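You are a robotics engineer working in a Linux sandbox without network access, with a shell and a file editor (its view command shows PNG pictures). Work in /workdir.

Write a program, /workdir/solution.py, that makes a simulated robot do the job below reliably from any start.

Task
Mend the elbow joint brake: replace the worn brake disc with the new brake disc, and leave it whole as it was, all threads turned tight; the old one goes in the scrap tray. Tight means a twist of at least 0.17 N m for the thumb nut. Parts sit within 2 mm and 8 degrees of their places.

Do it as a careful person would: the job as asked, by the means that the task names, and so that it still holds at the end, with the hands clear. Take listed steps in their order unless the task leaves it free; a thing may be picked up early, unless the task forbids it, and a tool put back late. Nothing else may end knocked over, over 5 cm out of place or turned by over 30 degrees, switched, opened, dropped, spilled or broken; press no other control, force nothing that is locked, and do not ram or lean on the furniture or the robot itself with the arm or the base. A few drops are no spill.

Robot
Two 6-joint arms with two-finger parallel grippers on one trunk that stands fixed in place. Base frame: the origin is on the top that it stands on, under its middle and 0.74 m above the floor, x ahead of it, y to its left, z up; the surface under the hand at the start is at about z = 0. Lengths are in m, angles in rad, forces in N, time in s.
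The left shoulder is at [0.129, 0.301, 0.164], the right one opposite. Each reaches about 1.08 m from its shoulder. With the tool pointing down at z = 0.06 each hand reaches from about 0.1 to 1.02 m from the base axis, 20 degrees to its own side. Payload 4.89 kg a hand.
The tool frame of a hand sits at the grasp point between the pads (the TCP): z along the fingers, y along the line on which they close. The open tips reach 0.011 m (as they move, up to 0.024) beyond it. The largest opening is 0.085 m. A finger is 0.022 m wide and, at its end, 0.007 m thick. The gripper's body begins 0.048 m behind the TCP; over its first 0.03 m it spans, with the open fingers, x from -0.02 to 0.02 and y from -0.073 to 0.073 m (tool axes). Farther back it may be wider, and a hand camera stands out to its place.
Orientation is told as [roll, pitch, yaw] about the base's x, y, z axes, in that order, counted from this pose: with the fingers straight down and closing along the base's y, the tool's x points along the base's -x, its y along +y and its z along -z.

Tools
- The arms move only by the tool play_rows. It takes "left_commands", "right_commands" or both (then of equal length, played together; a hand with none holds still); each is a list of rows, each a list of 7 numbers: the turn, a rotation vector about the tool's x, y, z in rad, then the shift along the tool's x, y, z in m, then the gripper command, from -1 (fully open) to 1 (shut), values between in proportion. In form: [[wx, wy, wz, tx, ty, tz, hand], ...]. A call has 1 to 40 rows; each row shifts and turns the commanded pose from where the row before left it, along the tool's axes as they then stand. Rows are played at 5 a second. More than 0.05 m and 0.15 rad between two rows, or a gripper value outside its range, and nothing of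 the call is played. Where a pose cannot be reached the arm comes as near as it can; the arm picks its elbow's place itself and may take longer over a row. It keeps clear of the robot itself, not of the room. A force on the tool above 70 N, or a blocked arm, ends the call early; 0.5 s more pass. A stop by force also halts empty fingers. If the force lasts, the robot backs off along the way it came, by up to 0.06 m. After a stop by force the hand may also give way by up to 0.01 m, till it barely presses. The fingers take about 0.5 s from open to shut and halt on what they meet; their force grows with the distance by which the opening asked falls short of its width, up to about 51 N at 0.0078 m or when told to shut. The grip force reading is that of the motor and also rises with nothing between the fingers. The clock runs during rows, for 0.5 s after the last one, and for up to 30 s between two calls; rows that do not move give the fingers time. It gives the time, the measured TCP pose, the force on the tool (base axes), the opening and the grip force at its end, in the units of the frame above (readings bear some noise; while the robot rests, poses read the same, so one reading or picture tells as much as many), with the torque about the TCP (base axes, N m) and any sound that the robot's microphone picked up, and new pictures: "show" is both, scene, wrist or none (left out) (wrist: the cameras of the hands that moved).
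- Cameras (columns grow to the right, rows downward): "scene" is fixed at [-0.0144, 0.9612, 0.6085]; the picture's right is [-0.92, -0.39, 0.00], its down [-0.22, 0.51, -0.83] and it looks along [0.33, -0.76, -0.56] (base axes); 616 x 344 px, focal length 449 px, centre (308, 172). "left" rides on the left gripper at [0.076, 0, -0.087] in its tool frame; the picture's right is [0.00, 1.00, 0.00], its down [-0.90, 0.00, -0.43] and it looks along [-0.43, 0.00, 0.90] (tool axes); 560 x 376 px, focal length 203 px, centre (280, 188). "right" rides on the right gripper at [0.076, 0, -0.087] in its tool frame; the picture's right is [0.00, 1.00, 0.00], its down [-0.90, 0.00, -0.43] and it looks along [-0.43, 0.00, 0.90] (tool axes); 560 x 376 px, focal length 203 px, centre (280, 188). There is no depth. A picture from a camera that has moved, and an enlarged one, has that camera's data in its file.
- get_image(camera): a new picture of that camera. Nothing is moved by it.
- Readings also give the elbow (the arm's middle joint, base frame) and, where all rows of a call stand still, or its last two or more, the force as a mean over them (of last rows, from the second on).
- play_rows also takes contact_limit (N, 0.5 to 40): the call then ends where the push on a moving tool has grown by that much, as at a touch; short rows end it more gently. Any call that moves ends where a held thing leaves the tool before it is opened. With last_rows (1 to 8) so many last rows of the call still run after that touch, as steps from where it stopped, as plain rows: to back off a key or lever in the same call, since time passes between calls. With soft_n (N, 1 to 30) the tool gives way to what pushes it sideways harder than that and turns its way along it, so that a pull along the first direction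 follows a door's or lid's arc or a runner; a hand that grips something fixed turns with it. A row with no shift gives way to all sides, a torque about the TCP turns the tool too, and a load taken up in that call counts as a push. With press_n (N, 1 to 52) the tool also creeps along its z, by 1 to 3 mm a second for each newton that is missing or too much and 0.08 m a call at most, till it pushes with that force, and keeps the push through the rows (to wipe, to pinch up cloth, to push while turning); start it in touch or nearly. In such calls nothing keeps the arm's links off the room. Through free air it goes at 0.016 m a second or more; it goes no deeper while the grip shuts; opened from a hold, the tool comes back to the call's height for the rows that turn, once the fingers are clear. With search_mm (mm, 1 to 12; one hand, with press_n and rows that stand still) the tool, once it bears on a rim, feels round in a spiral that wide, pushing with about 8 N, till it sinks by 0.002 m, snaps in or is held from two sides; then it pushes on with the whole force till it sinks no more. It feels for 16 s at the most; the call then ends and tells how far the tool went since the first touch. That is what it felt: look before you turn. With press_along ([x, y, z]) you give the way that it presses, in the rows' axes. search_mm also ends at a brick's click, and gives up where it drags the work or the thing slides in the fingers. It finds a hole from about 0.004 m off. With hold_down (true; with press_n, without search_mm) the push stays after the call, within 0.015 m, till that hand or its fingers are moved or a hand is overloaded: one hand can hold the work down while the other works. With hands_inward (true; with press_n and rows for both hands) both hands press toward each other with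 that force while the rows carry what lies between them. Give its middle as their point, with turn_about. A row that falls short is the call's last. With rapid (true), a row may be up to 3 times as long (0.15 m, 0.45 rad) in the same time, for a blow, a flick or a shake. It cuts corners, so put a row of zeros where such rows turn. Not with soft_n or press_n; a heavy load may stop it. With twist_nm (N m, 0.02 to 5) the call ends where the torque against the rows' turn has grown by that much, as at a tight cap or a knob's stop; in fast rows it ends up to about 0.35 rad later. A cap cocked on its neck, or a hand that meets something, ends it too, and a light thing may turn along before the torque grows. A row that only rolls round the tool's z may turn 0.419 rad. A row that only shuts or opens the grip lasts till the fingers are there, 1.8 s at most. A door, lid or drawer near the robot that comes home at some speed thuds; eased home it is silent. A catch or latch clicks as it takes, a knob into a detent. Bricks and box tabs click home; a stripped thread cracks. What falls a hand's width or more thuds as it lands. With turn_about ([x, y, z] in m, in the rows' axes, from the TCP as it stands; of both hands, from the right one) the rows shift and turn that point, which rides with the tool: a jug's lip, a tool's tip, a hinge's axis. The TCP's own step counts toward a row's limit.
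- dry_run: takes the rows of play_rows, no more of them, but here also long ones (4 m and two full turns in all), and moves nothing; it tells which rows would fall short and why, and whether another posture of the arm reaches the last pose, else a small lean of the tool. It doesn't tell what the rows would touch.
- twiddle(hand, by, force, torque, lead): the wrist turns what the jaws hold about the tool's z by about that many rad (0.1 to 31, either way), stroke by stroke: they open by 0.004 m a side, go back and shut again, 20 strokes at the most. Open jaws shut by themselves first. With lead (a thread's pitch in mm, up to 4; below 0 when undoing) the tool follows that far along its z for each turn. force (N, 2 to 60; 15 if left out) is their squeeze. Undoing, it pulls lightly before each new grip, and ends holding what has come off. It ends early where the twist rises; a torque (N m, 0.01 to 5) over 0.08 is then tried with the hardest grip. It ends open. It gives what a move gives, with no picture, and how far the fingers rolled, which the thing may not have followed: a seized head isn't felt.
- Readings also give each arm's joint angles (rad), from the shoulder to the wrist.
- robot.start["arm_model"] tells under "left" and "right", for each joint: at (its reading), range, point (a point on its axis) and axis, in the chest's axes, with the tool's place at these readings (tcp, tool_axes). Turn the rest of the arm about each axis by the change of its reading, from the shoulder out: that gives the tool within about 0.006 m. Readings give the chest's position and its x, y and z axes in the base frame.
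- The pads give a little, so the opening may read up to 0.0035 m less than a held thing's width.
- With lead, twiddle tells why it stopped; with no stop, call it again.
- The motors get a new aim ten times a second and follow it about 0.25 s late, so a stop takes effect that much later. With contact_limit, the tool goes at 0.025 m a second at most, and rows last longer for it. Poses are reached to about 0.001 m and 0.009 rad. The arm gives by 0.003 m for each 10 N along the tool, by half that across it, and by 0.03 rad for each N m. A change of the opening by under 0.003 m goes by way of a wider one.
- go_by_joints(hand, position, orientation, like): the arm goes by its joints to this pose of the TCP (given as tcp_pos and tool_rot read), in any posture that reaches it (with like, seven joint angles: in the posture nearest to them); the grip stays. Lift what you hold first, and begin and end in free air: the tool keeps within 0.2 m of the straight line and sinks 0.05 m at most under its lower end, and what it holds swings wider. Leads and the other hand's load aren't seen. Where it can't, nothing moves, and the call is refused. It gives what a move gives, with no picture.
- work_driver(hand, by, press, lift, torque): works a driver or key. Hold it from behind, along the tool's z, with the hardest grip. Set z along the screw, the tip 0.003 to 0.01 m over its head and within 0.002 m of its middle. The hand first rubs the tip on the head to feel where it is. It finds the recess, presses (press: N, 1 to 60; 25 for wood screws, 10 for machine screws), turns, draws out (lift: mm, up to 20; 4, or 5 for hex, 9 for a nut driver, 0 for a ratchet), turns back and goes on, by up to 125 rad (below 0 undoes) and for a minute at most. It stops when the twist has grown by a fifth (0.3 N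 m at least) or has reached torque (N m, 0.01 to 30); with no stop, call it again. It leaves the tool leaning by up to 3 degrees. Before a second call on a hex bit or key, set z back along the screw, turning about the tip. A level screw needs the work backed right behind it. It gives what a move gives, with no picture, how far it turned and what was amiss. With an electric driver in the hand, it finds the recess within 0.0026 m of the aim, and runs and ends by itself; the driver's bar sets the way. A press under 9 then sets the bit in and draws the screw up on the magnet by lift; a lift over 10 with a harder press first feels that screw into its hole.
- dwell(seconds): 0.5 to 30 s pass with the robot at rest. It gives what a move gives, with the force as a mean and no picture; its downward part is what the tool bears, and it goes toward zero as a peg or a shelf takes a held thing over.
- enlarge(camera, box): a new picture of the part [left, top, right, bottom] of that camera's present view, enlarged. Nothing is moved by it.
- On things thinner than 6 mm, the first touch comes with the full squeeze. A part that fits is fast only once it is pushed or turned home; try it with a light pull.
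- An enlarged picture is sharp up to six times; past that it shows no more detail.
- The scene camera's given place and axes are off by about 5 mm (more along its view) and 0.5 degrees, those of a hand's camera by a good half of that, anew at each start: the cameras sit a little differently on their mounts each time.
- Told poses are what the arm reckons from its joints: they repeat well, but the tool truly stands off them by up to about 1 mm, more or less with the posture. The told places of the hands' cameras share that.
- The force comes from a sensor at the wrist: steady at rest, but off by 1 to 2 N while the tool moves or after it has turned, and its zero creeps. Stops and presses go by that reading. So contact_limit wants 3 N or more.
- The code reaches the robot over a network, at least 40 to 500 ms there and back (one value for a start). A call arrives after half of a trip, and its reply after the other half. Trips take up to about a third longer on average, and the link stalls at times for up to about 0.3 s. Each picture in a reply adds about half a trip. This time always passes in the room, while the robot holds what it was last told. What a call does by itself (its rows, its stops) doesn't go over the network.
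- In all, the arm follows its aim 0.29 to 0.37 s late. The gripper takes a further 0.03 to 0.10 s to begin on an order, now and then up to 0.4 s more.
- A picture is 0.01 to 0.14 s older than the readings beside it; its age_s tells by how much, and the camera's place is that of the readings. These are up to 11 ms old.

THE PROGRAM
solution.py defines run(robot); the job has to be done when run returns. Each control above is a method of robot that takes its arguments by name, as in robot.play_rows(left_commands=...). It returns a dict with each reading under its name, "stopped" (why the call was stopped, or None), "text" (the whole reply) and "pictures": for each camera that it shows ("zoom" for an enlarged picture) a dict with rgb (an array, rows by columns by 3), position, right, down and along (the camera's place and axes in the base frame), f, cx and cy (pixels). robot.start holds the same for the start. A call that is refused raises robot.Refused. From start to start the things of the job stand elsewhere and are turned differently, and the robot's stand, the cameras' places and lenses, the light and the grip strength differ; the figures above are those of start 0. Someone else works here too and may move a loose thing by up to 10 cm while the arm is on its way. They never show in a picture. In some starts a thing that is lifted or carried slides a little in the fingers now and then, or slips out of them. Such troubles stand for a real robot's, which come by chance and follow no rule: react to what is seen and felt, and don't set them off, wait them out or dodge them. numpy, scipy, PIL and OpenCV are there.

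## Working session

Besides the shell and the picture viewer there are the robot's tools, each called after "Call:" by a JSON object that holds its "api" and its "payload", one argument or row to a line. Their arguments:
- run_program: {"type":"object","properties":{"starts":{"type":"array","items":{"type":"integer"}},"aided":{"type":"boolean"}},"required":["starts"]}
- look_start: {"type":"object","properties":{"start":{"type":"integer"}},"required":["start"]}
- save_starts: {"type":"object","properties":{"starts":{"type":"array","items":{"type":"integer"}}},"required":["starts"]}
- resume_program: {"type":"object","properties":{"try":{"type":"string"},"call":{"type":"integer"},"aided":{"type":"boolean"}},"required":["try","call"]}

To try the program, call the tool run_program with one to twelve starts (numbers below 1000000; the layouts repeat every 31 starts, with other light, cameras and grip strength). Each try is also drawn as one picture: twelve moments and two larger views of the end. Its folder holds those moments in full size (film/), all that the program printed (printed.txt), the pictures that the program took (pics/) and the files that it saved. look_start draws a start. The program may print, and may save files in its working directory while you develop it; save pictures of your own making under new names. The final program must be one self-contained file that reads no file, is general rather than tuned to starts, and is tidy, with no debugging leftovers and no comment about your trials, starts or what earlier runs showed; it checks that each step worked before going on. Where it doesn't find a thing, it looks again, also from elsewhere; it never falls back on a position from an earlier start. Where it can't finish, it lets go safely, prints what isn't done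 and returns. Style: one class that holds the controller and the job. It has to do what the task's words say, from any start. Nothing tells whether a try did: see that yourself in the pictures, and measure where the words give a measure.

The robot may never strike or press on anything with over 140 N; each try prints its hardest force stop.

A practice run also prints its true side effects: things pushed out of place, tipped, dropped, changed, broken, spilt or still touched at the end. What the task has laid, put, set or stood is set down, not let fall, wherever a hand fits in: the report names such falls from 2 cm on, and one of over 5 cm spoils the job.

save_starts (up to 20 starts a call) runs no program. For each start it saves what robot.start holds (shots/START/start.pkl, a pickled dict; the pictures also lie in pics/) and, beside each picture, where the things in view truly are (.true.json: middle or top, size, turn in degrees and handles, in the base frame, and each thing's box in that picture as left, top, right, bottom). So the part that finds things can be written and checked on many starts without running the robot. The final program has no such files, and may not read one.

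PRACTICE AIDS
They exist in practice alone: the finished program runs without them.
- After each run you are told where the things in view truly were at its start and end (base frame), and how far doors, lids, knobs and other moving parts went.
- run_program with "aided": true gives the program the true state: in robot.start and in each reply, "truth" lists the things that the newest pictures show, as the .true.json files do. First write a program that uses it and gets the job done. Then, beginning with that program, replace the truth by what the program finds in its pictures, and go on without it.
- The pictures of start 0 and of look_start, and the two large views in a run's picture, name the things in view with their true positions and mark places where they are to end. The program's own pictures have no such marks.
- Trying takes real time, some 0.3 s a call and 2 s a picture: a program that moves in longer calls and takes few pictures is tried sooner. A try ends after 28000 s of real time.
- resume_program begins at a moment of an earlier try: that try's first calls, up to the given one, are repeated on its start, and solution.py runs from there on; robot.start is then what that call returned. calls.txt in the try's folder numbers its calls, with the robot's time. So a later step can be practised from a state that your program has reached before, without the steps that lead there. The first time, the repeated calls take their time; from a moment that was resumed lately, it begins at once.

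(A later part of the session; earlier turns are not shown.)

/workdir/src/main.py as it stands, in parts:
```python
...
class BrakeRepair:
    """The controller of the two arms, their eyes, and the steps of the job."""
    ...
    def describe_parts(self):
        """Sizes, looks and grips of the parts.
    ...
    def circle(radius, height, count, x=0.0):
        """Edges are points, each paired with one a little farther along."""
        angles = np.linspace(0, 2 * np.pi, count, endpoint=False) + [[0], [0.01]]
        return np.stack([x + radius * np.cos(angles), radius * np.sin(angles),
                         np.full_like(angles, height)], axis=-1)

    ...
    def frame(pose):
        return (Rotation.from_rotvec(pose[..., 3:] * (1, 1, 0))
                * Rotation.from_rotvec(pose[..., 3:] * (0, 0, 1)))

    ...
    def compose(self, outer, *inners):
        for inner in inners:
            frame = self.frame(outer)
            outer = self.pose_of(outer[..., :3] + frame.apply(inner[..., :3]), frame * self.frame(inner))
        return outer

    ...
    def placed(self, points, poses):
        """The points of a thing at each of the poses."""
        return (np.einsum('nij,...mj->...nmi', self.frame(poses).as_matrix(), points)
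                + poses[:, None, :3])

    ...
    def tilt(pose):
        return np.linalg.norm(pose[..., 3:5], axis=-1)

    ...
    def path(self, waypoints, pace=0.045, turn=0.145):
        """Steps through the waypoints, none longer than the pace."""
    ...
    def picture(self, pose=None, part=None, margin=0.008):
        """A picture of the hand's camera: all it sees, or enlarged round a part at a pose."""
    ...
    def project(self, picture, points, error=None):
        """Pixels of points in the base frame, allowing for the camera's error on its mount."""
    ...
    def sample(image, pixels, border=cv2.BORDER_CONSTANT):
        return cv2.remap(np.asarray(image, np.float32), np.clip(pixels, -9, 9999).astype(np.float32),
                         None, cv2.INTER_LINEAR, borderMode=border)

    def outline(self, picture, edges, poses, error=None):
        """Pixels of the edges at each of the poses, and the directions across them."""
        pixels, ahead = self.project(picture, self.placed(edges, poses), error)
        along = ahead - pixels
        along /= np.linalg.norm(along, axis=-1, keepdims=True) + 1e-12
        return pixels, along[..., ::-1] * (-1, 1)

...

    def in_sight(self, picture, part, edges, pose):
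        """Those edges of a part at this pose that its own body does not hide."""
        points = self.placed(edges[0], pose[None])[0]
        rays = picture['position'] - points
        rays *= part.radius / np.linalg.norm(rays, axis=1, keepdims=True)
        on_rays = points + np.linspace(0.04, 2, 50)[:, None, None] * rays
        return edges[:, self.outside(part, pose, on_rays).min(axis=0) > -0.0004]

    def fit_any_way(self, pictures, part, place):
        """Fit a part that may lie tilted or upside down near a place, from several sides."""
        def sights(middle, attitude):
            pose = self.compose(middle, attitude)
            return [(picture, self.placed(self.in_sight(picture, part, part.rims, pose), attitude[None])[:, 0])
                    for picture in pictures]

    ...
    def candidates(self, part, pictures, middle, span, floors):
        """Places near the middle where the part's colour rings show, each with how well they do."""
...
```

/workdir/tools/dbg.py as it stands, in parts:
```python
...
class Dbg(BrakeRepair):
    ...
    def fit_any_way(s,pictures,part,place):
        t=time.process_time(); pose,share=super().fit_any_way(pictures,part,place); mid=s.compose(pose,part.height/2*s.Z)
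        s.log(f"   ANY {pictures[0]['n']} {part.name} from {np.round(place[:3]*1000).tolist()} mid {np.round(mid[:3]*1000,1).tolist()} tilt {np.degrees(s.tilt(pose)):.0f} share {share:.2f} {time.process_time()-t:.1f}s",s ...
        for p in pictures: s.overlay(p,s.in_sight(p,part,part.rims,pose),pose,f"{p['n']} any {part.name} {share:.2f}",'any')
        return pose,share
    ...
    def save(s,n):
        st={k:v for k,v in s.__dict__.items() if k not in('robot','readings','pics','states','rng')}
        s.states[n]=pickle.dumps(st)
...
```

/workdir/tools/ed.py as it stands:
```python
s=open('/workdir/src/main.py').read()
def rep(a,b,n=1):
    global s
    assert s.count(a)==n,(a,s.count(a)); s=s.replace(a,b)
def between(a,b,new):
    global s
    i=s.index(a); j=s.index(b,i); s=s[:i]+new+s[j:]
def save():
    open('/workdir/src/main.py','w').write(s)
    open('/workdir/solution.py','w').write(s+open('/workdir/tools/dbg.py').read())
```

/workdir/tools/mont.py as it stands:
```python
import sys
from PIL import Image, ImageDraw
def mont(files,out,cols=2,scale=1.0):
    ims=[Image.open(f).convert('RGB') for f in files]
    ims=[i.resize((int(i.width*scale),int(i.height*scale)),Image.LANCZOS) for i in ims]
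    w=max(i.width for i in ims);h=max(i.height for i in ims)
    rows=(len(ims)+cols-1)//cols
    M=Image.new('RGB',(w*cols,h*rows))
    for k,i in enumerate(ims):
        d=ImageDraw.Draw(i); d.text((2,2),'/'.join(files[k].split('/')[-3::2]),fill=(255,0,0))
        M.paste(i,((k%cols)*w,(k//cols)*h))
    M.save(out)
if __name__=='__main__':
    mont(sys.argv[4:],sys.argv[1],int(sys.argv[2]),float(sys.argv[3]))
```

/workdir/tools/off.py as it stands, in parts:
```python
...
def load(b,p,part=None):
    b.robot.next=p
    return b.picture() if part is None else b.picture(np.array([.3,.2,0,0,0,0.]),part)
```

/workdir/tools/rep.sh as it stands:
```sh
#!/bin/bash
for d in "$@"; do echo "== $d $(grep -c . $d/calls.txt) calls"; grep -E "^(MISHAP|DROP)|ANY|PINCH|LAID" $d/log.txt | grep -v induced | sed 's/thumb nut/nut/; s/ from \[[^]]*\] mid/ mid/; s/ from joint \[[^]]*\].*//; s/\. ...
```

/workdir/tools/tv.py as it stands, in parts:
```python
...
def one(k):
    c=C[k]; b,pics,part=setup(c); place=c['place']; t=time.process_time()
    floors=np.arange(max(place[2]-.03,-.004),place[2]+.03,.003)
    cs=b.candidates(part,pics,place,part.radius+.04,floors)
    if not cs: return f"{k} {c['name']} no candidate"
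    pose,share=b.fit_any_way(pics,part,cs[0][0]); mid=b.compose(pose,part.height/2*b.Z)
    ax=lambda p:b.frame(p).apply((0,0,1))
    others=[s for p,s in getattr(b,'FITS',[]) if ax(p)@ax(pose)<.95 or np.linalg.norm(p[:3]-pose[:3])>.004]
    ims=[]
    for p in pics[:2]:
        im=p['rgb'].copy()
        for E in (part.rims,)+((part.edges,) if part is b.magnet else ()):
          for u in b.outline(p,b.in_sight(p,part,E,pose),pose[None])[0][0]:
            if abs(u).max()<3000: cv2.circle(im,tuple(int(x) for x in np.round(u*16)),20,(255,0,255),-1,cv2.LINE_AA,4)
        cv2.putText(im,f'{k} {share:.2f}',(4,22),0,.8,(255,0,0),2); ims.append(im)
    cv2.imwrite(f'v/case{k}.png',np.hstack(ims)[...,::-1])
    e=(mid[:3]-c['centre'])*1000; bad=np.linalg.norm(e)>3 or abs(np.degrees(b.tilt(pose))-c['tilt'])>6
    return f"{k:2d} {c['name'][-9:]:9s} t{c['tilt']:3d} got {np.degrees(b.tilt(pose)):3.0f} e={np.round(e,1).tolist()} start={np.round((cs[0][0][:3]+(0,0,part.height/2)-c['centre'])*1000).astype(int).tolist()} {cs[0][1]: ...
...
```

```bash
cd /workdir && sed -n 244,258p runs/024_start16/log.txt | cut -c1-400; sed -n 458,490p runs/024_start16/log.txt | cut -c1-360; ls runs/024_start16 runs/024_start16/film; ls runs | grep start16
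```

```text
 339 t642 r go_down/settle n1  p=294.9,375.5,63.8 r=-0.001,-0.005,1.398 F=-0,0,1 Tz=0.0 w=46.4
 340 t645 r grasp/go_down n8 conta=6 p=294.7,375.2,33.8 r=-0.001,-0.005,1.398 F=0,-0,0 Tz=0.0 w=46.4
 341 t647 r close_on/set_fingers n1  p=294.9,375.3,34.2 r=0.001,-0.007,1.398 F=-0,-0,0 Tz=0.0 w=28.1
 342 t648 r lift/lift n4 conta=30 p=295.2,375.5,46.5 r=0.001,-0.005,1.398 F=-0,1,-1 Tz=-0.02 w=28.1
 344 t651 r set_down/travel n9  p=217.8,448.9,138.7 r=-0.004,-0.004,1.236 F=0,1,-1 Tz=0.01 w=28.1
 345 t657 r set_down/travel n23 conta=8 p=218.0,448.4,49.2 r=-0.004,-0.004,1.236 F=0,-0,-0 Tz=0.0 w=28.1
 346 t659 r scrap/set_down n7 conta=4 p=218.0,448.3,38.4 r=-0.004,-0.004,1.236 F=0,-0,0 Tz=0.01 w=28.1 stopped in row 6 
 347 t660 r release/set_fingers n1  p=218.0,448.2,38.4 r=-0.004,-0.004,1.236 F=0,-0,-0 Tz=0.0 w=46.0
 348 t662 r release/back_off n3  p=218.2,448.7,73.1 r=-0.004,-0.004,1.236 F=0,-0,-1 Tz=-0.02 w=46.0
 353 t664 r find_standing/travel n21  p=218.6,449.2,97.1 r=-0.002,-0.005,1.236 F=0,0,1 Tz=-0.01 w=85.3 stops so far: 1 stopped in row 3 the arm was blocked (arm near the other arm)
MISHAP call 353 the right arm fell short of its pose: stopped in row 3 (left hand): the arm was blocked (arm near the other arm); the commanded pose is now the measured one
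 354 t665 r _run_code/set_fingers n1  p=218.5,448.9,95.5 r=-0.004,-0.004,1.236 F=1,0,-0 Tz=0.0 w=84.8 stops so far: 1
   unreachable [0.258, 0.403, 0.17, -0.0, -0.0, -2.419]
   unreachable [0.297, 0.358, 0.17, 0.0, 0.0, 0.714]
   unreachable [0.242, 0.331, 0.17, -0.0, -0.0, -2.944]
MISHAP call 551 the worn disc is not to be seen
STEP let_go [] call 551
 552 t732 r withdraw/travel n17  p=218.3,449.0,105.8 r=-0.004,-0.004,1.236 F=0,1,-0 Tz=-0.01 w=84.8 right hand out of reach, approached as far as the arm can: row 1 (row 1: the arm would meet the other arm; short by 0.026 m and 0.0 rad) stops so far: 1
MISHAP call 552 the right arm fell short of its pose: out of reach
 553 t734 r _run_code/set_fingers n1  p=218.3,448.9,105.7 r=-0.004,-0.004,1.236 F=1,1,0 Tz=-0.01 w=84.8 stops so far: 1
 554 t735 r withdraw/travel n17  p=218.4,448.6,107.6 r=-0.004,-0.004,1.236 F=0,1,-0 Tz=-0.02 w=85.3 right hand out of reach, approached as far as the arm can: row 1 (row 1: the arm would meet the other arm; short by 0.027 m and 0.0 rad) stops so far: 1
MISHAP call 554 the right arm fell short of its pose: out of reach
 555 t736 r _run_code/set_fingers n1  p=218.4,448.7,107.7 r=-0.004,-0.004,1.236 F=0,1,-1 Tz=-0.01 w=85.3 stops so far: 1
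 556 t737 r withdraw/travel n17  p=218.4,448.7,107.7 r=-0.004,-0.004,1.236 F=0,1,-1 Tz=-0.01 w=85.3 right hand out of reach, approached as far as the arm can: row 1 (row 1: the arm would meet the other arm; short by 0.026 m and 0.0 rad) stops so far: 1
MISHAP call 556 the right arm fell short of its pose: out of reach
 557 t738 r _run_code/set_fingers n1  p=218.4,448.7,107.7 r=-0.004,-0.004,1.236 F=0,1,-1 Tz=-0.02 w=85.3 stops so far: 1
 558 t739 r withdraw/travel n17  p=218.4,448.7,107.7 r=-0.004,-0.004,1.236 F=0,1,-1 Tz=-0.01 w=85.3 right hand out of reach, approached as far as the arm can: row 1 (row 1: the arm would meet the other arm; short by 0.026 m and 0.0 rad) stops so far: 1
MISHAP call 558 the right arm fell short of its pose: out of reach
 559 t740 r _run_code/set_fingers n1  p=218.4,448.7,107.6 r=-0.004,-0.004,1.236 F=1,1,-0 Tz=-0.01 w=85.3 stops so far: 1
 560 t741 r withdraw/travel n17  p=218.4,448.7,107.7 r=-0.004,-0.004,1.236 F=0,1,-0 Tz=-0.01 w=85.3 right hand out of reach, approached as far as the arm can: row 1 (row 1: the arm would meet the other arm; short by 0.026 m and 0.0 rad) stops so far: 1
MISHAP call 560 the right arm fell short of its pose: out of reach
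 561 t742 r _run_code/set_fingers n1  p=218.4,448.7,107.7 r=-0.004,-0.004,1.236 F=0,1,-0 Tz=-0.01 w=85.3 stops so far: 1
 562 t744 r withdraw/travel n17  p=218.4,448.7,107.7 r=-0.004,-0.004,1.236 F=0,0,-0 Tz=0.0 w=85.3 right hand out of reach, approached as far as the arm can: row 1 (row 1: the arm would meet the other arm; short by 0.026 m and 0.0 rad) stops so far: 1
MISHAP call 562 the right arm fell short of its pose: out of reach
 563 t745 r _run_code/set_fingers n1  p=218.4,448.7,107.7 r=-0.004,-0.004,1.236 F=0,1,-0 Tz=0.0 w=85.3 stops so far: 1
 564 t746 r withdraw/travel n17  p=218.4,448.7,107.7 r=-0.004,-0.004,1.236 F=0,1,-0 Tz=0.0 w=85.3 right hand out of reach, approached as far as the arm can: row 1 (row 1: the arm would meet the other arm; short by 0.026 m and 0.0 rad) stops so far: 1
MISHAP call 564 the right arm fell short of its pose: out of reach
 565 t747 r _run_code/set_fingers n1  p=218.4,448.7,107.7 r=-0.004,-0.004,1.236 F=0,1,0 Tz=0.01 w=85.3 stops so far: 1
 566 t748 r withdraw/travel n17  p=218.5,448.7,107.7 r=-0.004,-0.004,1.236 F=0,1,0 Tz=0.0 w=85.3 right hand out of reach, approached as far as the arm can: row 1 (row 1: the arm would meet the other arm; short by 0.026 m and 0.0 rad) stops so far: 1
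MISHAP call 566 the right arm fell short of its pose: out of reach
runs/024_start16:
calls.txt
film
film.png
fit_0020_calibrate.jpg
fit_0023_calibrate.jpg
fit_0026_calibrate.jpg
fit_0051_any.jpg
fit_0054_any.jpg
fit_0057_any.jpg
fit_0087_any.jpg
fit_0090_any.jpg
fit_0093_any.jpg
fit_0096_calibrate.jpg
fit_0099_calibrate.jpg
fit_0102_calibrate.jpg
fit_0105_calibrate.jpg
fit_0108_calibrate.jpg
fit_0111_calibrate.jpg
fit_0249_find_standing.jpg
fit_0281_any.jpg
fit_0284_any.jpg
fit_0287_any.jpg
fit_0294_find_standing.jpg
fit_0327_any.jpg
fit_0330_any.jpg
fit_0333_any.jpg
fit_0337_inspect.jpg
log.txt
pics
pics.pkl
printed.txt
solution.py
states.pkl

runs/024_start16/film:
00_0s.png
01_33s.png
02_57s.png
03_102s.png
04_130s.png
05_176s.png
06_231s.png
07_291s.png
08_363s.png
09_500s.png
10_619s.png
11_748s.png
024_start16
```

View /workdir/runs/024_start16/film/11_748s.png

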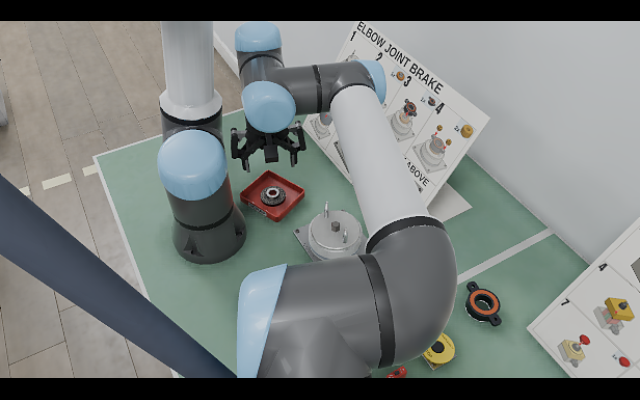

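```bash
cd /workdir && for d in runs/0[12]*_start*; do [ -f $d/log.txt ] && echo "$d $(awk '/^STEP scrap/{f=1} /^STEP measure_shaft/{f=0} f' $d/log.txt | grep 'scrap/set_down' | tail -1 | awk '{print $3, $7, $8}')"; done; grep -n "left_joint" -r runs/024_start16/printed.txt | head -2; grep -c "near the other arm" runs/*/log.txt | grep -v ":0"
```

```text
runs/015_start0 
runs/015_start1 
runs/015_start13 
runs/015_start3 
runs/015_start5 
runs/015_start8 
runs/020_start0 l p=293.2,517.9,38.2 r=-0.002,0.001,0.951
runs/021_start1 r p=300.2,394.2,38.0 r=0.002,-0.001,1.126
runs/021_start13 l p=357.0,524.3,38.1 r=0.001,-0.001,0.769
runs/021_start17 l p=235.0,586.3,40.5 r=0.005,-0.001,1.346
runs/021_start3 l p=332.2,507.1,37.3 r=-0.001,0.001,0.792
runs/021_start5 
runs/021_start8 l p=269.9,562.5,37.4 r=-0.003,-0.001,1.150
runs/022_start10 
runs/022_start11 r p=286.4,399.4,37.2 r=-0.005,0.002,1.143
runs/022_start12 
runs/022_start14 r p=310.6,473.2,38.5 r=0.182,-0.082,1.149
runs/022_start15 r p=345.9,399.4,39.2 r=-0.003,0.001,1.077
runs/022_start17 l p=237.3,586.1,40.6 r=-0.145,0.032,1.339
runs/022_start2 
runs/022_start4 r p=333.0,452.7,38.4 r=0.097,-0.043,1.120
runs/022_start5 r p=233.4,426.7,38.1 r=-0.007,0.001,1.213
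runs/022_start6 
runs/022_start7 
runs/022_start9 
runs/024_start10 r p=312.9,477.1,43.6 r=0.189,-0.081,-0.414
runs/024_start12 r p=233.6,419.3,38.3 r=0.006,-0.002,1.208
runs/024_start14 r p=308.7,473.3,38.4 r=0.185,-0.078,1.156
runs/024_start16 r p=218.0,448.3,38.4 r=-0.004,-0.004,1.236
runs/024_start18 
runs/024_start19 r p=275.7,421.4,37.5 r=-0.003,-0.001,1.164
runs/024_start4 
runs/024_start6 
runs/024_start7 r p=272.6,431.7,37.7 r=-0.002,0.001,1.169
runs/024_start9 
runs/024_start16/log.txt:2
```

```bash
cd /workdir && cp v/cases.pkl v/cases_a.pkl && python tools/cases.py '024_*' | cut -c1-110 && cp v/cases.pkl v/cases_b.pkl && cat tools/nutdim.py | head -30
```

```text
0 024_start10 229 3 worn disc [0.323, 0.225, 0.058] 0 -90.0 d=1
1 024_start10 278 3 worn disc [0.363, 0.105, 0.008] 0 166.0 d=1
2 024_start10 319 3 worn disc [0.318, 0.487, 0.012] 0 95.0 d=1
3 024_start10 402 3 worn disc [0.39, 0.329, 0.008] 0 151.0 d=1
4 024_start10 454 3 worn disc [0.362, 0.39, 0.008] 0 127.0 d=0
5 024_start12 941 3 worn disc [0.367, 0.418, 0.008] 0 -158.0 d=2
6 024_start12 1054 3 new disc [0.208, 0.115, 0.008] 0 167.0 d=1
7 024_start12 1114 3 magnet [0.439, 0.156, 0.012] 0 158.0 d=0
8 024_start14 433 3 magnet [0.391, 0.103, 0.012] 0 3.0 d=1
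9 024_start14 493 3 first thumb nut [0.448, 0.417, 0.012] 90 -173.0 d=4
10 024_start14 532 3 first thumb nut [0.383, 0.338, 0.012] 90 -167.0 d=1
11 024_start14 571 3 first thumb nut [0.366, 0.107, 0.008] 0 -29.0 d=1
12 024_start14 764 3 cover [0.134, 0.21, 0.039] 0 -46.0 d=6
13 024_start14 803 3 cover [0.323, 0.225, 0.084] 0 -45.0 d=5
14 024_start14 839 3 cover [0.124, 0.185, 0.039] 0 -63.0 d=1
15 024_start16 51 3 cover [0.273, 0.275, 0.084] 0 -90.0 d=2
16 024_start16 87 3 cover [0.113, 0.196, 0.039] 0 166.0 d=1
17 024_start16 281 3 worn disc [0.273, 0.275, 0.058] 0 -90.0 d=3
18 024_start16 327 3 worn disc [0.294, 0.376, 0.008] 0 -39.0 d=2
19 024_start18 132 3 first thumb nut [0.305, 0.114, 0.008] 0 -72.0 d=1
20 024_start18 213 3 second thumb nut [0.329, 0.313, 0.008] 180 5.0 d=1
21 024_start18 430 3 second thumb nut [0.343, 0.345, 0.008] 180 5.0 d=1
22 024_start19 66 3 cover [0.11, 0.212, 0.039] 180 -99.0 d=30
23 024_start19 105 3 cover [0.084, 0.168, 0.053] 90 121.0 d=11
24 024_start19 142 3 cover [0.108, 0.154, 0.039] 0 83.0 d=3
25 024_start19 316 3 magnet [0.49, 0.189, 0.012] 180 -140.0 d=1
26 024_start19 354 3 magnet [0.522, -0.028, 0.012] 0 96.0 d=2
27 024_start19 436 3 new disc [0.408, 0.091, 0.008] 0 -50.0 d=1
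28 024_start19 500 3 magnet [0.323, 0.225, 0.07] 0 -90.0 d=1
29 024_start19 537 3 magnet [0.464, 0.164, 0.012] 0 -107.0 d=2
30 024_start4 204 3 magnet [0.404, 0.186, 0.029] 90 -87.0 d=3
31 024_start6 55 3 cover [0.105, 0.175, 0.039] 0 -18.0 d=4
32 024_start6 156 3 first thumb nut [0.276, 0.172, 0.01] 41 -65.0 d=2
33 024_start6 194 3 first thumb nut [0.271, 0.153, 0.008] 0 -75.0 d=2
34 024_start6 316 3 second thumb nut [0.273, 0.311, 0.096] 0 72.0 d=1
35 024_start6 352 3 second thumb nut [0.212, 0.156, 0.008] 0 -2.0 d=0
36 024_start6 409 3 worn disc [0.266, 0.429, 0.012] 180 69.0 d=4
37 024_start6 447 3 worn disc [0.271, 0.429, 0.012] 180 69.0 d=3
38 024_start6 500 3 new disc [0.345, 0.175, 0.008] 0 -133.0 d=1
39 024_start6 744 3 cover [0.302, 0.076, 0.039] 180 60.0 d=40
40 024_start6 782 3 cover [0.113, 0.193, 0.053] 90 29.0 d=2
41 024_start6 819 3 cover [0.135, 0.215, 0.039] 0 173.0 d=5
42 024_start7 66 3 cover [0.096, 0.201, 0.039] 180 -129.0 d=28
43 024_start7 101 3 cover [0.008, 0.188, 0.039] 180 98.0 d=24
44 024_start7 138 3 cover [0.072, 0.189, 0.053] 90 -147.0 d=3
45 024_start7 399 3 magnet [0.174, 0.207, 0.012] 0 -110.0 d=1
46 024_start7 482 3 new disc [0.22, 0.169, 0.008] 0 149.0 d=0
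47 024_start7 518 3 new disc [0.194, 0.137, 0.008] 180 52.0 d=2
48 024_start7 556 3 new disc [0.159, 0.09, 0.008] 0 -133.0 d=2
49 024_start7 642 3 first thumb nut [0.316, 0.335, 0.008] 180 -143.0 d=1
50 024_start9 190 3 second thumb nut [0.11, 0.188, 0.011] 158 -120.0 d=1
51 024_start9 227 3 second thumb nut [0.001, 0.21, 0.008] 180 100.0 d=2
52 024_start9 265 3 second thumb nut [-0.003, 0.183, 0.008] 180 -30.0 d=1
53 024_start9 297 3 second thumb nut [0.051, 0.211, 0.008] 180 -29.0 d=1
54 024_start9 372 3 second thumb nut [0.015, 0.194, 0.012] 90 -53.0 d=1
55 024_start9 582 3 second thumb nut [0.014, 0.197, 0.012] 90 -99.0 d=2
56 024_start9 730 3 second thumb nut [0.011, 0.195, 0.011] 90 -99.0 d=3
57 024_start9 769 3 second thumb nut [0.012, 0.191, 0.012] 90 -98.0 d=2
import pickle,numpy as np,sys,cv2
sys.path.insert(0,'.')
from solution import *
np.set_printoptions(suppress=True,linewidth=200)
def offline(run,n=0):
    st=pickle.load(open(f'runs/{run}/states.pkl','rb')); k=max(x for x in st if x<=n)
    b=BrakeRepair.__new__(BrakeRepair); b.describe_parts(); fresh=dict(b.__dict__); b.__dict__.update(pickle.loads(st[k]))
    for name in('cover','magnet','worn_disc','new_disc','tray'):
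        getattr(b,name).__dict__.update({a:v for a,v in fresh[name].__dict__.items() if a not in('pose','mounted','lost','in_hand')})
    for o,f in zip(b.nuts,fresh['nuts']): o.__dict__.update({a:v for a,v in f.__dict__.items() if a not in('pose','mounted','lost','in_hand')})
    P={p['n']:p for p in pickle.load(open(f'runs/{run}/pics.pkl','rb'))}
    def pic(n):
        p=P[n]; b.mat_colour=p['mat']; b.camera_error=p['err']
        b.call=lambda *a,**k:{'pictures':{'zoom':p,b.hand:p}}; b.box=lambda *a:None
        b.tool_in=lambda q:np.zeros(6); b.told_tool=lambda:np.zeros(6)
        return b.picture(None,b.cover)
    return b,P,pic
if __name__=='__main__':
    b,P,pic=offline('021_start13',170)
    pics=[pic(n) for n in(269,272,275)]; nut=b.nuts[1]
    pose,share=b.fit_any_way(pics,nut,np.array([.375,.119,-.001,0,0,0])); print(pose,share)
    dims=np.array([0.011,0.0145,0.011,0.0045,0.007,0.0,0.00413,0.0145,0.00413,0.0]).reshape(-1,2)
    def rims(d): return np.hstack([b.circle(r,h,64) for r,h in d])
    for it in range(6):
        nut.rims=rims(dims); nut.body=((min(dims[0,0],dims[1,0]),dims[1,1],dims[0,1]),(dims[4,0]*0+dims[2,0],0,dims[1,1]))
        masks=[]
        for p in pics:
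            v=b.rims_in_sight(p,nut,pose); masks.append(np.array([(np.abs(v[0]-q).sum(1)<1e-9).any() for q in nut.rims[0]]))
        sn=[b.snap(p,nut.rims[:,m],pose,6 if it<3 else 3) for p,m in zip(pics,masks)]
        def res(x):
```

```bash
cd /workdir && N=40 W=125 tools/rep.sh runs/024_start6; cat runs/024_start6/printed.txt | head -20
```

```text
== runs/024_start6 844 calls
DROP cover
   ANY 55 cover mid [104.6, 174.8, 38.8] tilt 0 share 0.85 T [0.105, 0.175, 0.039] t0
DROP first nut
   ANY 156 first nut mid [275.5, 172.5, 8.4] tilt 39 share 0.65 T [0.276, 0.172, 0.01] t41
   PINCH first nut w=22.8/22.8 hand tilt 20 room 14
   LAID first nut tilt 11 hand 49 low 0.6 at
   ANY 194 first nut mid [270.4, 152.8, 5.8] tilt 1 share 0.74 T [0.271, 0.153, 0.008] t0
MISHAP call 253 the second nut slipped out of the fingers
   ANY 272 second nut mid [446.6, 439.5, 41.8] tilt 101 share 0.40 T [0.273, 0.311, 0.096] t0
   ANY 284 second nut mid [431.7, 376.1, 28.3] tilt 65 share 0.42 T [0.273, 0.311, 0.096] t0
   PINCH second nut w=0.0/22.8 hand tilt 25 room 1
MISHAP call 297 the fingers did not close on the second nut
   ANY 316 second nut mid [272.2, 311.3, 95.5] tilt 0 share 0.66 T [0.273, 0.311, 0.096] t0
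   PINCH second nut w=22.8/22.8 hand tilt 0 room 6
   LAID second nut tilt 0 hand 0 low 3.5 at
   ANY 352 second nut mid [211.4, 156.6, 5.7] tilt 1 share 0.66 T [0.212, 0.156, 0.008] t0
DROP worn disc
   ANY 409 worn disc mid [264.6, 429.4, 9.5] tilt 178 share 0.84 T [0.266, 0.429, 0.012] t180
MISHAP call 428 the fingers met something on the way to the worn disc
   ANY 447 worn disc mid [270.2, 429.6, 9] tilt 179 share 0.85 T [0.271, 0.429, 0.012] t180
DROP new disc
   ANY 500 new disc mid [344.3, 174.6, 6.8] tilt 2 share 0.55 T [0.345, 0.175, 0.008] t0
MISHAP call 725 the cover slipped out of the fingers
   ANY 744 cover mid [301, 75.9, 37.2] tilt 180 share 0.71 T [0.302, 0.076, 0.039] t180
   PINCH cover w=5.2/4.5 hand tilt 30 room 60
   LAID cover tilt 90 hand 60 low 6.5 at
   ANY 782 cover mid [112.3, 192.9, 51.7] tilt 90 share 0.53 T [0.113, 0.193, 0.053] t90
   PINCH cover w=35.6/35.5 hand tilt 6 room 29
   LAID cover tilt 22 hand 68 low 4.4 at
   ANY 819 cover mid [134.7, 215.4, 38.2] tilt 1 share 0.83 T [0.135, 0.215, 0.039] t0
remove: (induced) the cover slipped
remove: (induced) the first thumb nut slipped
remove: the second thumb nut slipped out of the fingers
remove: the fingers did not close on the second thumb nut
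scrap: (induced) the worn disc slipped
scrap: the fingers met something on the way to the worn disc
mount: (induced) the new disc slipped
mount: the cover slipped out of the fingers
```

```bash
cd /workdir && awk '$1 ~ /^[0-9]+$/ {split($0,a,"p="); split(a[2],p,/[, ]/); if (p[2]<70 && p[3]<200) print}' runs/024_start6/log.txt | cut -c1-200 | head -30; ls runs/024_start6/film; python tools/mont.py v/m.png 3 0.8 runs/024_start6/fit_0284_any.jpg runs/024_start6/fit_0272_any.jpg runs/024_start6/fit_0409_any.jpg runs/024_start6/film/03* runs/024_start6/film/08* runs/024_start6/film/11*
```

```text
 367 t774 r set_down/travel n15  p=431.4,13.5,133.0 r=-0.004,-0.004,1.412 F=-0,0,-4 Tz=0.0 w=57.6
 368 t780 r set_down/travel n24 conta=8 p=431.9,13.2,39.9 r=-0.006,-0.004,1.412 F=0,-0,-4 Tz=0.0 w=57.6
 369 t782 r park/set_down n6 conta=4 p=431.9,13.1,27.6 r=-0.006,-0.004,1.412 F=1,0,-2 Tz=-0.01 w=57.6 stopped in row 5 
 370 t783 r release/set_fingers n1  p=431.9,13.1,27.6 r=-0.006,-0.004,1.412 F=0,-0,0 Tz=0.0 w=78.4
 371 t785 r release/back_off n3  p=431.4,12.9,63.1 r=-0.004,-0.004,1.412 F=0,-0,-0 Tz=-0.01 w=78.4
 529 t1066 r find_standing/travel n9  p=432.4,12.8,169.9 r=0.002,0.004,0.628 F=0,1,-0 Tz=-0.01 w=85.2
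 533 t1071 r grasp/travel n7  p=431.4,13.3,133.4 r=-0.001,0.005,1.419 F=1,-1,1 Tz=0.0 w=78.4
 534 t1076 r grasp/travel n18 conta=8 p=431.5,13.2,61.0 r=-0.001,0.005,1.417 F=-0,-0,-0 Tz=0.0 w=78.4
 536 t1078 r go_down/settle n1  p=431.6,13.3,56.0 r=-0.001,0.005,1.417 F=-0,0,0 Tz=0.0 w=78.4
 537 t1081 r grasp/go_down n8 conta=6 p=431.8,13.5,25.5 r=-0.001,0.005,1.417 F=1,0,-0 Tz=0.0 w=78.4
 538 t1083 r close_on/set_fingers n1  p=431.4,13.3,25.8 r=-0.001,0.005,1.415 F=1,0,-1 Tz=-0.01 w=57.6
 540 t1086 r lift/lift n4 conta=30 p=431.1,13.2,38.1 r=-0.001,0.005,1.417 F=-0,0,-4 Tz=-0.03 w=57.6
00_0s.png
01_55s.png
02_94s.png
03_162s.png
04_259s.png
05_413s.png
06_573s.png
07_799s.png
08_985s.png
09_1217s.png
10_1428s.png
11_1674s.png
```

View /workdir/v/m.png

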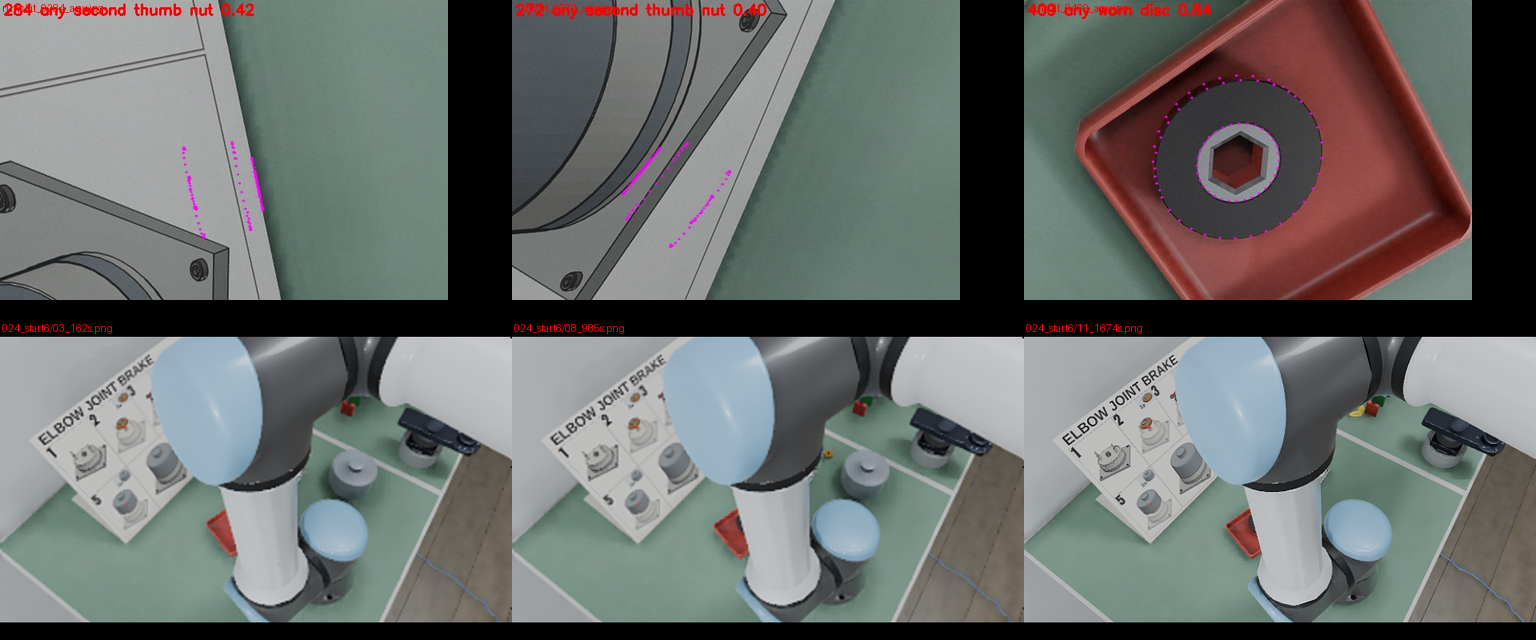

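```bash
cd /workdir && cat > tools/cases2.py <<'E'
# all groups of close-ups by find_lying: true ones that are not upright (and some upright), and false ones
import sys,glob; sys.path[:0]=['tools','.']
import pickle,numpy as np
out=[]
for run in sorted(sum([glob.glob('runs/'+g) for g in sys.argv[2:]],[])):
    P=pickle.load(open(run+'/pics.pkl','rb')); groups=[]
    for p in P:
        if p['who']=='find_lying' and p['name']:
            if groups and np.allclose(groups[-1][-1]['pose'],p['pose']) and p['n']-groups[-1][-1]['n']<6: groups[-1].append(p)
            else: groups.append([p])
    seen=[]
    for g in groups:
        name=g[0]['name']; key={'cover':'cover','magnet':'magnet','worn disc':'worn','new disc':'new brake'}.get(name,'nut')
        T=[t for p in g for t in p['truth'] or [] if key in t['name'] and 'centre' in t]
        t=min(T,key=lambda t:np.hypot(*(np.array(t['centre'][:2])-g[0]['pose'][:2]))) if T else None
        d=np.hypot(*(np.array(t['centre'][:2])-g[0]['pose'][:2])) if t else 1
        false=d>(.075 if key=='cover' else .05)
        c=g[0]['pose'][:3] if false else t['centre']
        if any(n==name and np.linalg.norm(np.subtract(c,s))<(.02 if false else .003) for n,s in seen): continue
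        seen.append((name,c))
        out.append(dict(run=run.split('/')[1],n=g[0]['n'],name=name,centre=list(c),tilt=-1 if false else t.get('tilt'),yaw=0 if false else t.get('yaw'),place=g[0]['pose'],pics=[{k:v for k,v in p.items() if k!='truth'} for p in g]))
print(len(out),'false',sum(c['tilt']<0 for c in out))
pickle.dump(out,open(sys.argv[1],'wb'))
E
python tools/cases2.py v/all.pkl '021_*' '022_*' '024_*'; python - <<'E'
import pickle
C=pickle.load(open('/workdir/v/all.pkl','rb'))
print('side',[(k,c['name'].split()[-1],c['tilt']) for k,c in enumerate(C) if 50<c['tilt']<130])
print('false',[(k,c['name'].split()[-1]) for k,c in enumerate(C) if c['tilt']<0])
E
```

```text
194 false 102
side [(4, 'nut', 90), (34, 'nut', 90), (55, 'cover', 90), (96, 'magnet', 64), (127, 'nut', 90), (128, 'nut', 90), (142, 'cover', 90), (149, 'magnet', 90), (166, 'cover', 90), (171, 'cover', 90), (185, 'nut', 90), (191, 'nut', 90), (192, 'nut', 90), (193, 'nut', 90)]
false [(0, 'nut'), (1, 'nut'), (2, 'nut'), (3, 'nut'), (5, 'nut'), (6, 'nut'), (9, 'nut'), (10, 'nut'), (11, 'disc'), (12, 'disc'), (13, 'disc'), (15, 'cover'), (16, 'cover'), (18, 'magnet'), (19, 'magnet'), (20, 'magnet'), (21, 'magnet'), (22, 'magnet'), (23, 'magnet'), (24, 'magnet'), (26, 'disc'), (27, 'disc'), (28, 'disc'), (29, 'disc'), (30, 'disc'), (31, 'disc'), (32, 'disc'), (33, 'disc'), (36, 'cover'), (37, 'cover'), (38, 'cover'), (39, 'cover'), (40, 'cover'), (41, 'cover'), (42, 'cover'), (43, 'cover'), (44, 'cover'), (45, 'cover'), (47, 'nut'), (51, 'cover'), (52, 'cover'), (53, 'cover'), (54, 'cover'), (65, 'nut'), (67, 'nut'), (68, 'nut'), (69, 'nut'), (70, 'nut'), (76, 'cover'), (77, 'cover'), (79, 'cover'), (80, 'cover'), (81, 'cover'), (82, 'cover'), (83, 'cover'), (84, 'cover'), (85, 'cover'), (86, 'cover'),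 (88, 'cover'), (89, 'cover'), (90, 'cover'), (91, 'cover'), (92, 'cover'), (93, 'cover'), (94, 'cover'), (97, 'magnet'), (98, 'magnet'), (99, 'magnet'), (100, 'magnet'), (101, 'magnet'), (102, 'magnet'), (108, 'magnet'), (109, 'magnet'), (110, 'magnet'), (111, 'magnet'), (112, 'magnet'), (113, 'magnet'), (114, 'magnet'), (115, 'magnet'), (120, 'magnet'), (121, 'magnet'), (122, 'magnet'), (123, 'magnet'), (124, 'magnet'), (140, 'cover'), (150, 'magnet'), (151, 'magnet'), (152, 'magnet'), (153, 'magnet'), (154, 'magnet'), (158, 'nut'), (159, 'nut'), (168, 'cover'), (172, 'cover'), (173, 'cover'), (174, 'cover'), (175, 'cover'), (186, 'nut'), (187, 'nut'), (188, 'nut'), (189, 'nut'), (190, 'nut')]
```

```bash
cd /workdir && cp src/main.py src/main_v3.py && python - <<'E'
import sys; sys.path.insert(0,'tools')
from ed import *
rep('''    def in_sight(self, picture, part, edges, pose):''','''    def contours(self, picture, part, pose):
        """The rims of a part at this pose, and the straight edges that its round sides show."""
        x, y, _ = self.frame(pose).inv().apply(picture['position'] - pose[:3])
        edges = [part.rims]
        for (shape, _, _, radius, bottom, top), side in product(part.solids, (-1, 1)):
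            if shape == self.ROUND and np.hypot(x, y) > 2 * radius:
                angle = np.arctan2(y, x) + side * np.arccos(radius / np.hypot(x, y))
                heights = np.arange(bottom, top, part.radius / 12)[1:] + [[0], [1e-5]]
                edges.append(np.dstack(np.broadcast_arrays(radius * np.cos(angle), radius * np.sin(angle), heights)))
        return self.in_sight(picture, part, np.hstack(edges), pose)

    def in_sight(self, picture, part, edges, pose):''')
rep("self.placed(self.in_sight(picture, part, part.rims, pose), attitude[None])","self.placed(self.contours(picture, part, pose), attitude[None])")
save()
E
sed -i 's/s.in_sight(p,part,part.rims,pose)/s.contours(p,part,pose)/' tools/dbg.py
cat > tools/tv2.py <<'E'
import sys,time; sys.path[:0]=['tools','.']
from nutdim import *
from multiprocessing import Pool
C=pickle.load(open(sys.argv[1],'rb'))
def setup(c):
    b=BrakeRepair.__new__(BrakeRepair); b.describe_parts(); b.map=None; b.hand='right'; b.arms={'right':SimpleNamespace(offsets=[])}
    b.box=lambda *a:None; b.tool_in=lambda q:np.zeros(6); b.told_tool=lambda:np.zeros(6); pics=[]
    for p in c['pics']:
        b.mat_colour=p['mat']; b.camera_error=p['err']; b.call=lambda *a,**k:{'pictures':{'zoom':p}}; pics.append(b.picture(None,b.cover))
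    part=[p for p in b.parts if p.name==c['name']][0]; part.lost=True
    return b,pics,part
def tone(b,pics,part,pose):
    mid=np.array([0,0,part.height/2]); pts=b.placed(mid+.8*(part.hull-mid),pose[None])
    return np.mean([b.sample(p['tones'][part.looks[-1][0][0]],b.project(p,pts)) for p in pics])
def one(k):
    c=C[k]; b,pics,part=setup(c); place=c['place']; t=time.process_time()
    floors=np.arange(max(place[2]-.03,-.004),place[2]+.03,.003)
    cs=b.candidates(part,pics,place,part.radius+.04,floors)
    if not cs: return k,None,f"{k} {c['name']} t{c['tilt']} no candidate"
    pose,share=b.fit_any_way(pics,part,cs[0][0]); mid=b.compose(pose,part.height/2*b.Z)
    ims=[]
    for p in pics[:3]:
        im=p['rgb'].copy()
        for u in b.outline(p,b.contours(p,part,pose),pose[None])[0][0]:
            if abs(u).max()<3000: cv2.circle(im,tuple(int(x) for x in np.round(u*16)),24,(255,0,255),-1,cv2.LINE_AA,4)
        cv2.putText(im,f'{k} {share:.2f}',(4,52),0,.8,(255,0,0),2); ims.append(im)
    cv2.imwrite(f'v/case{k}.png',np.hstack(ims)[...,::-1])
    e=(mid[:3]-c['centre'])*1000; bad=c['tilt']>=0 and (np.linalg.norm(e)>3 or abs(np.degrees(b.tilt(pose))-c['tilt'])>6)
    return k,(pose,share,bad),f"{k:2d} {c['name'][-6:]:6s} t{c['tilt']:3d} got {np.degrees(b.tilt(pose)):3.0f} e={np.round(e).astype(int).tolist()} col {cs[0][1]:.2f} share {share:.2f} tone {tone(b,pics,part,pose):.2f} {time.process_time()-t:.0f}s {'BAD' if bad else ''}"
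if __name__=='__main__':
    cv2.setNumThreads(1)
    ks=[int(a) for a in sys.argv[2:]] or range(len(C)); R={}
    with Pool(2) as p:
        for k,r,l in p.imap(one,ks): print(l,flush=True); R[k]=r
    pickle.dump(R,open('v/fits.pkl','wb'))
E
OMP_NUM_THREADS=1 python tools/tv2.py v/all.pkl 4 34 55 96 127 128 142 149 166 171 185 191 192 193
```

```text
 4 mb nut t 90 got  91 e=[0, 0, -1] col 0.90 share 0.58 tone 1.00 14s 
34 mb nut t 90 got  89 e=[1, 0, -1] col 0.91 share 0.62 tone 0.97 14s 
55 cover  t 90 got  89 e=[1, -1, 0] col 0.60 share 0.56 tone 0.85 13s 
96 magnet t 64 got  65 e=[-1, -1, -1] col 0.73 share 0.52 tone 0.67 12s 
127 mb nut t 90 got  59 e=[0, -1, -2] col 0.92 share 0.38 tone 0.90 14s BAD
128 mb nut t 90 got  89 e=[0, -1, -1] col 0.95 share 0.56 tone 0.98 14s 
142 cover  t 90 got  89 e=[0, 0, 0] col 0.89 share 0.47 tone 0.96 13s 
149 magnet t 90 got  90 e=[0, -1, -1] col 0.75 share 0.39 tone 0.67 12s 
166 cover  t 90 got  90 e=[0, 0, -1] col 0.76 share 0.48 tone 0.94 13s 
171 cover  t 90 got  84 e=[0, 1, 1] col 0.85 share 0.33 tone 0.95 13s BAD
185 mb nut t 90 got  92 e=[0, 0, 0] col 0.88 share 0.41 tone 0.99 14s 
191 mb nut t 90 got  95 e=[0, -1, -2] col 0.92 share 0.44 tone 0.98 14s 
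192 mb nut t 90 got  95 e=[1, -2, 0] col 0.91 share 0.49 tone 0.99 14s 
193 mb nut t 90 got  95 e=[0, -1, -1] col 0.91 share 0.47 tone 0.98 14s 
```

```bash
cd /workdir && python tools/mont.py v/m.png 1 0.85 v/case127.png v/case149.png v/case171.png v/case185.png
```

```text
(no output)
```

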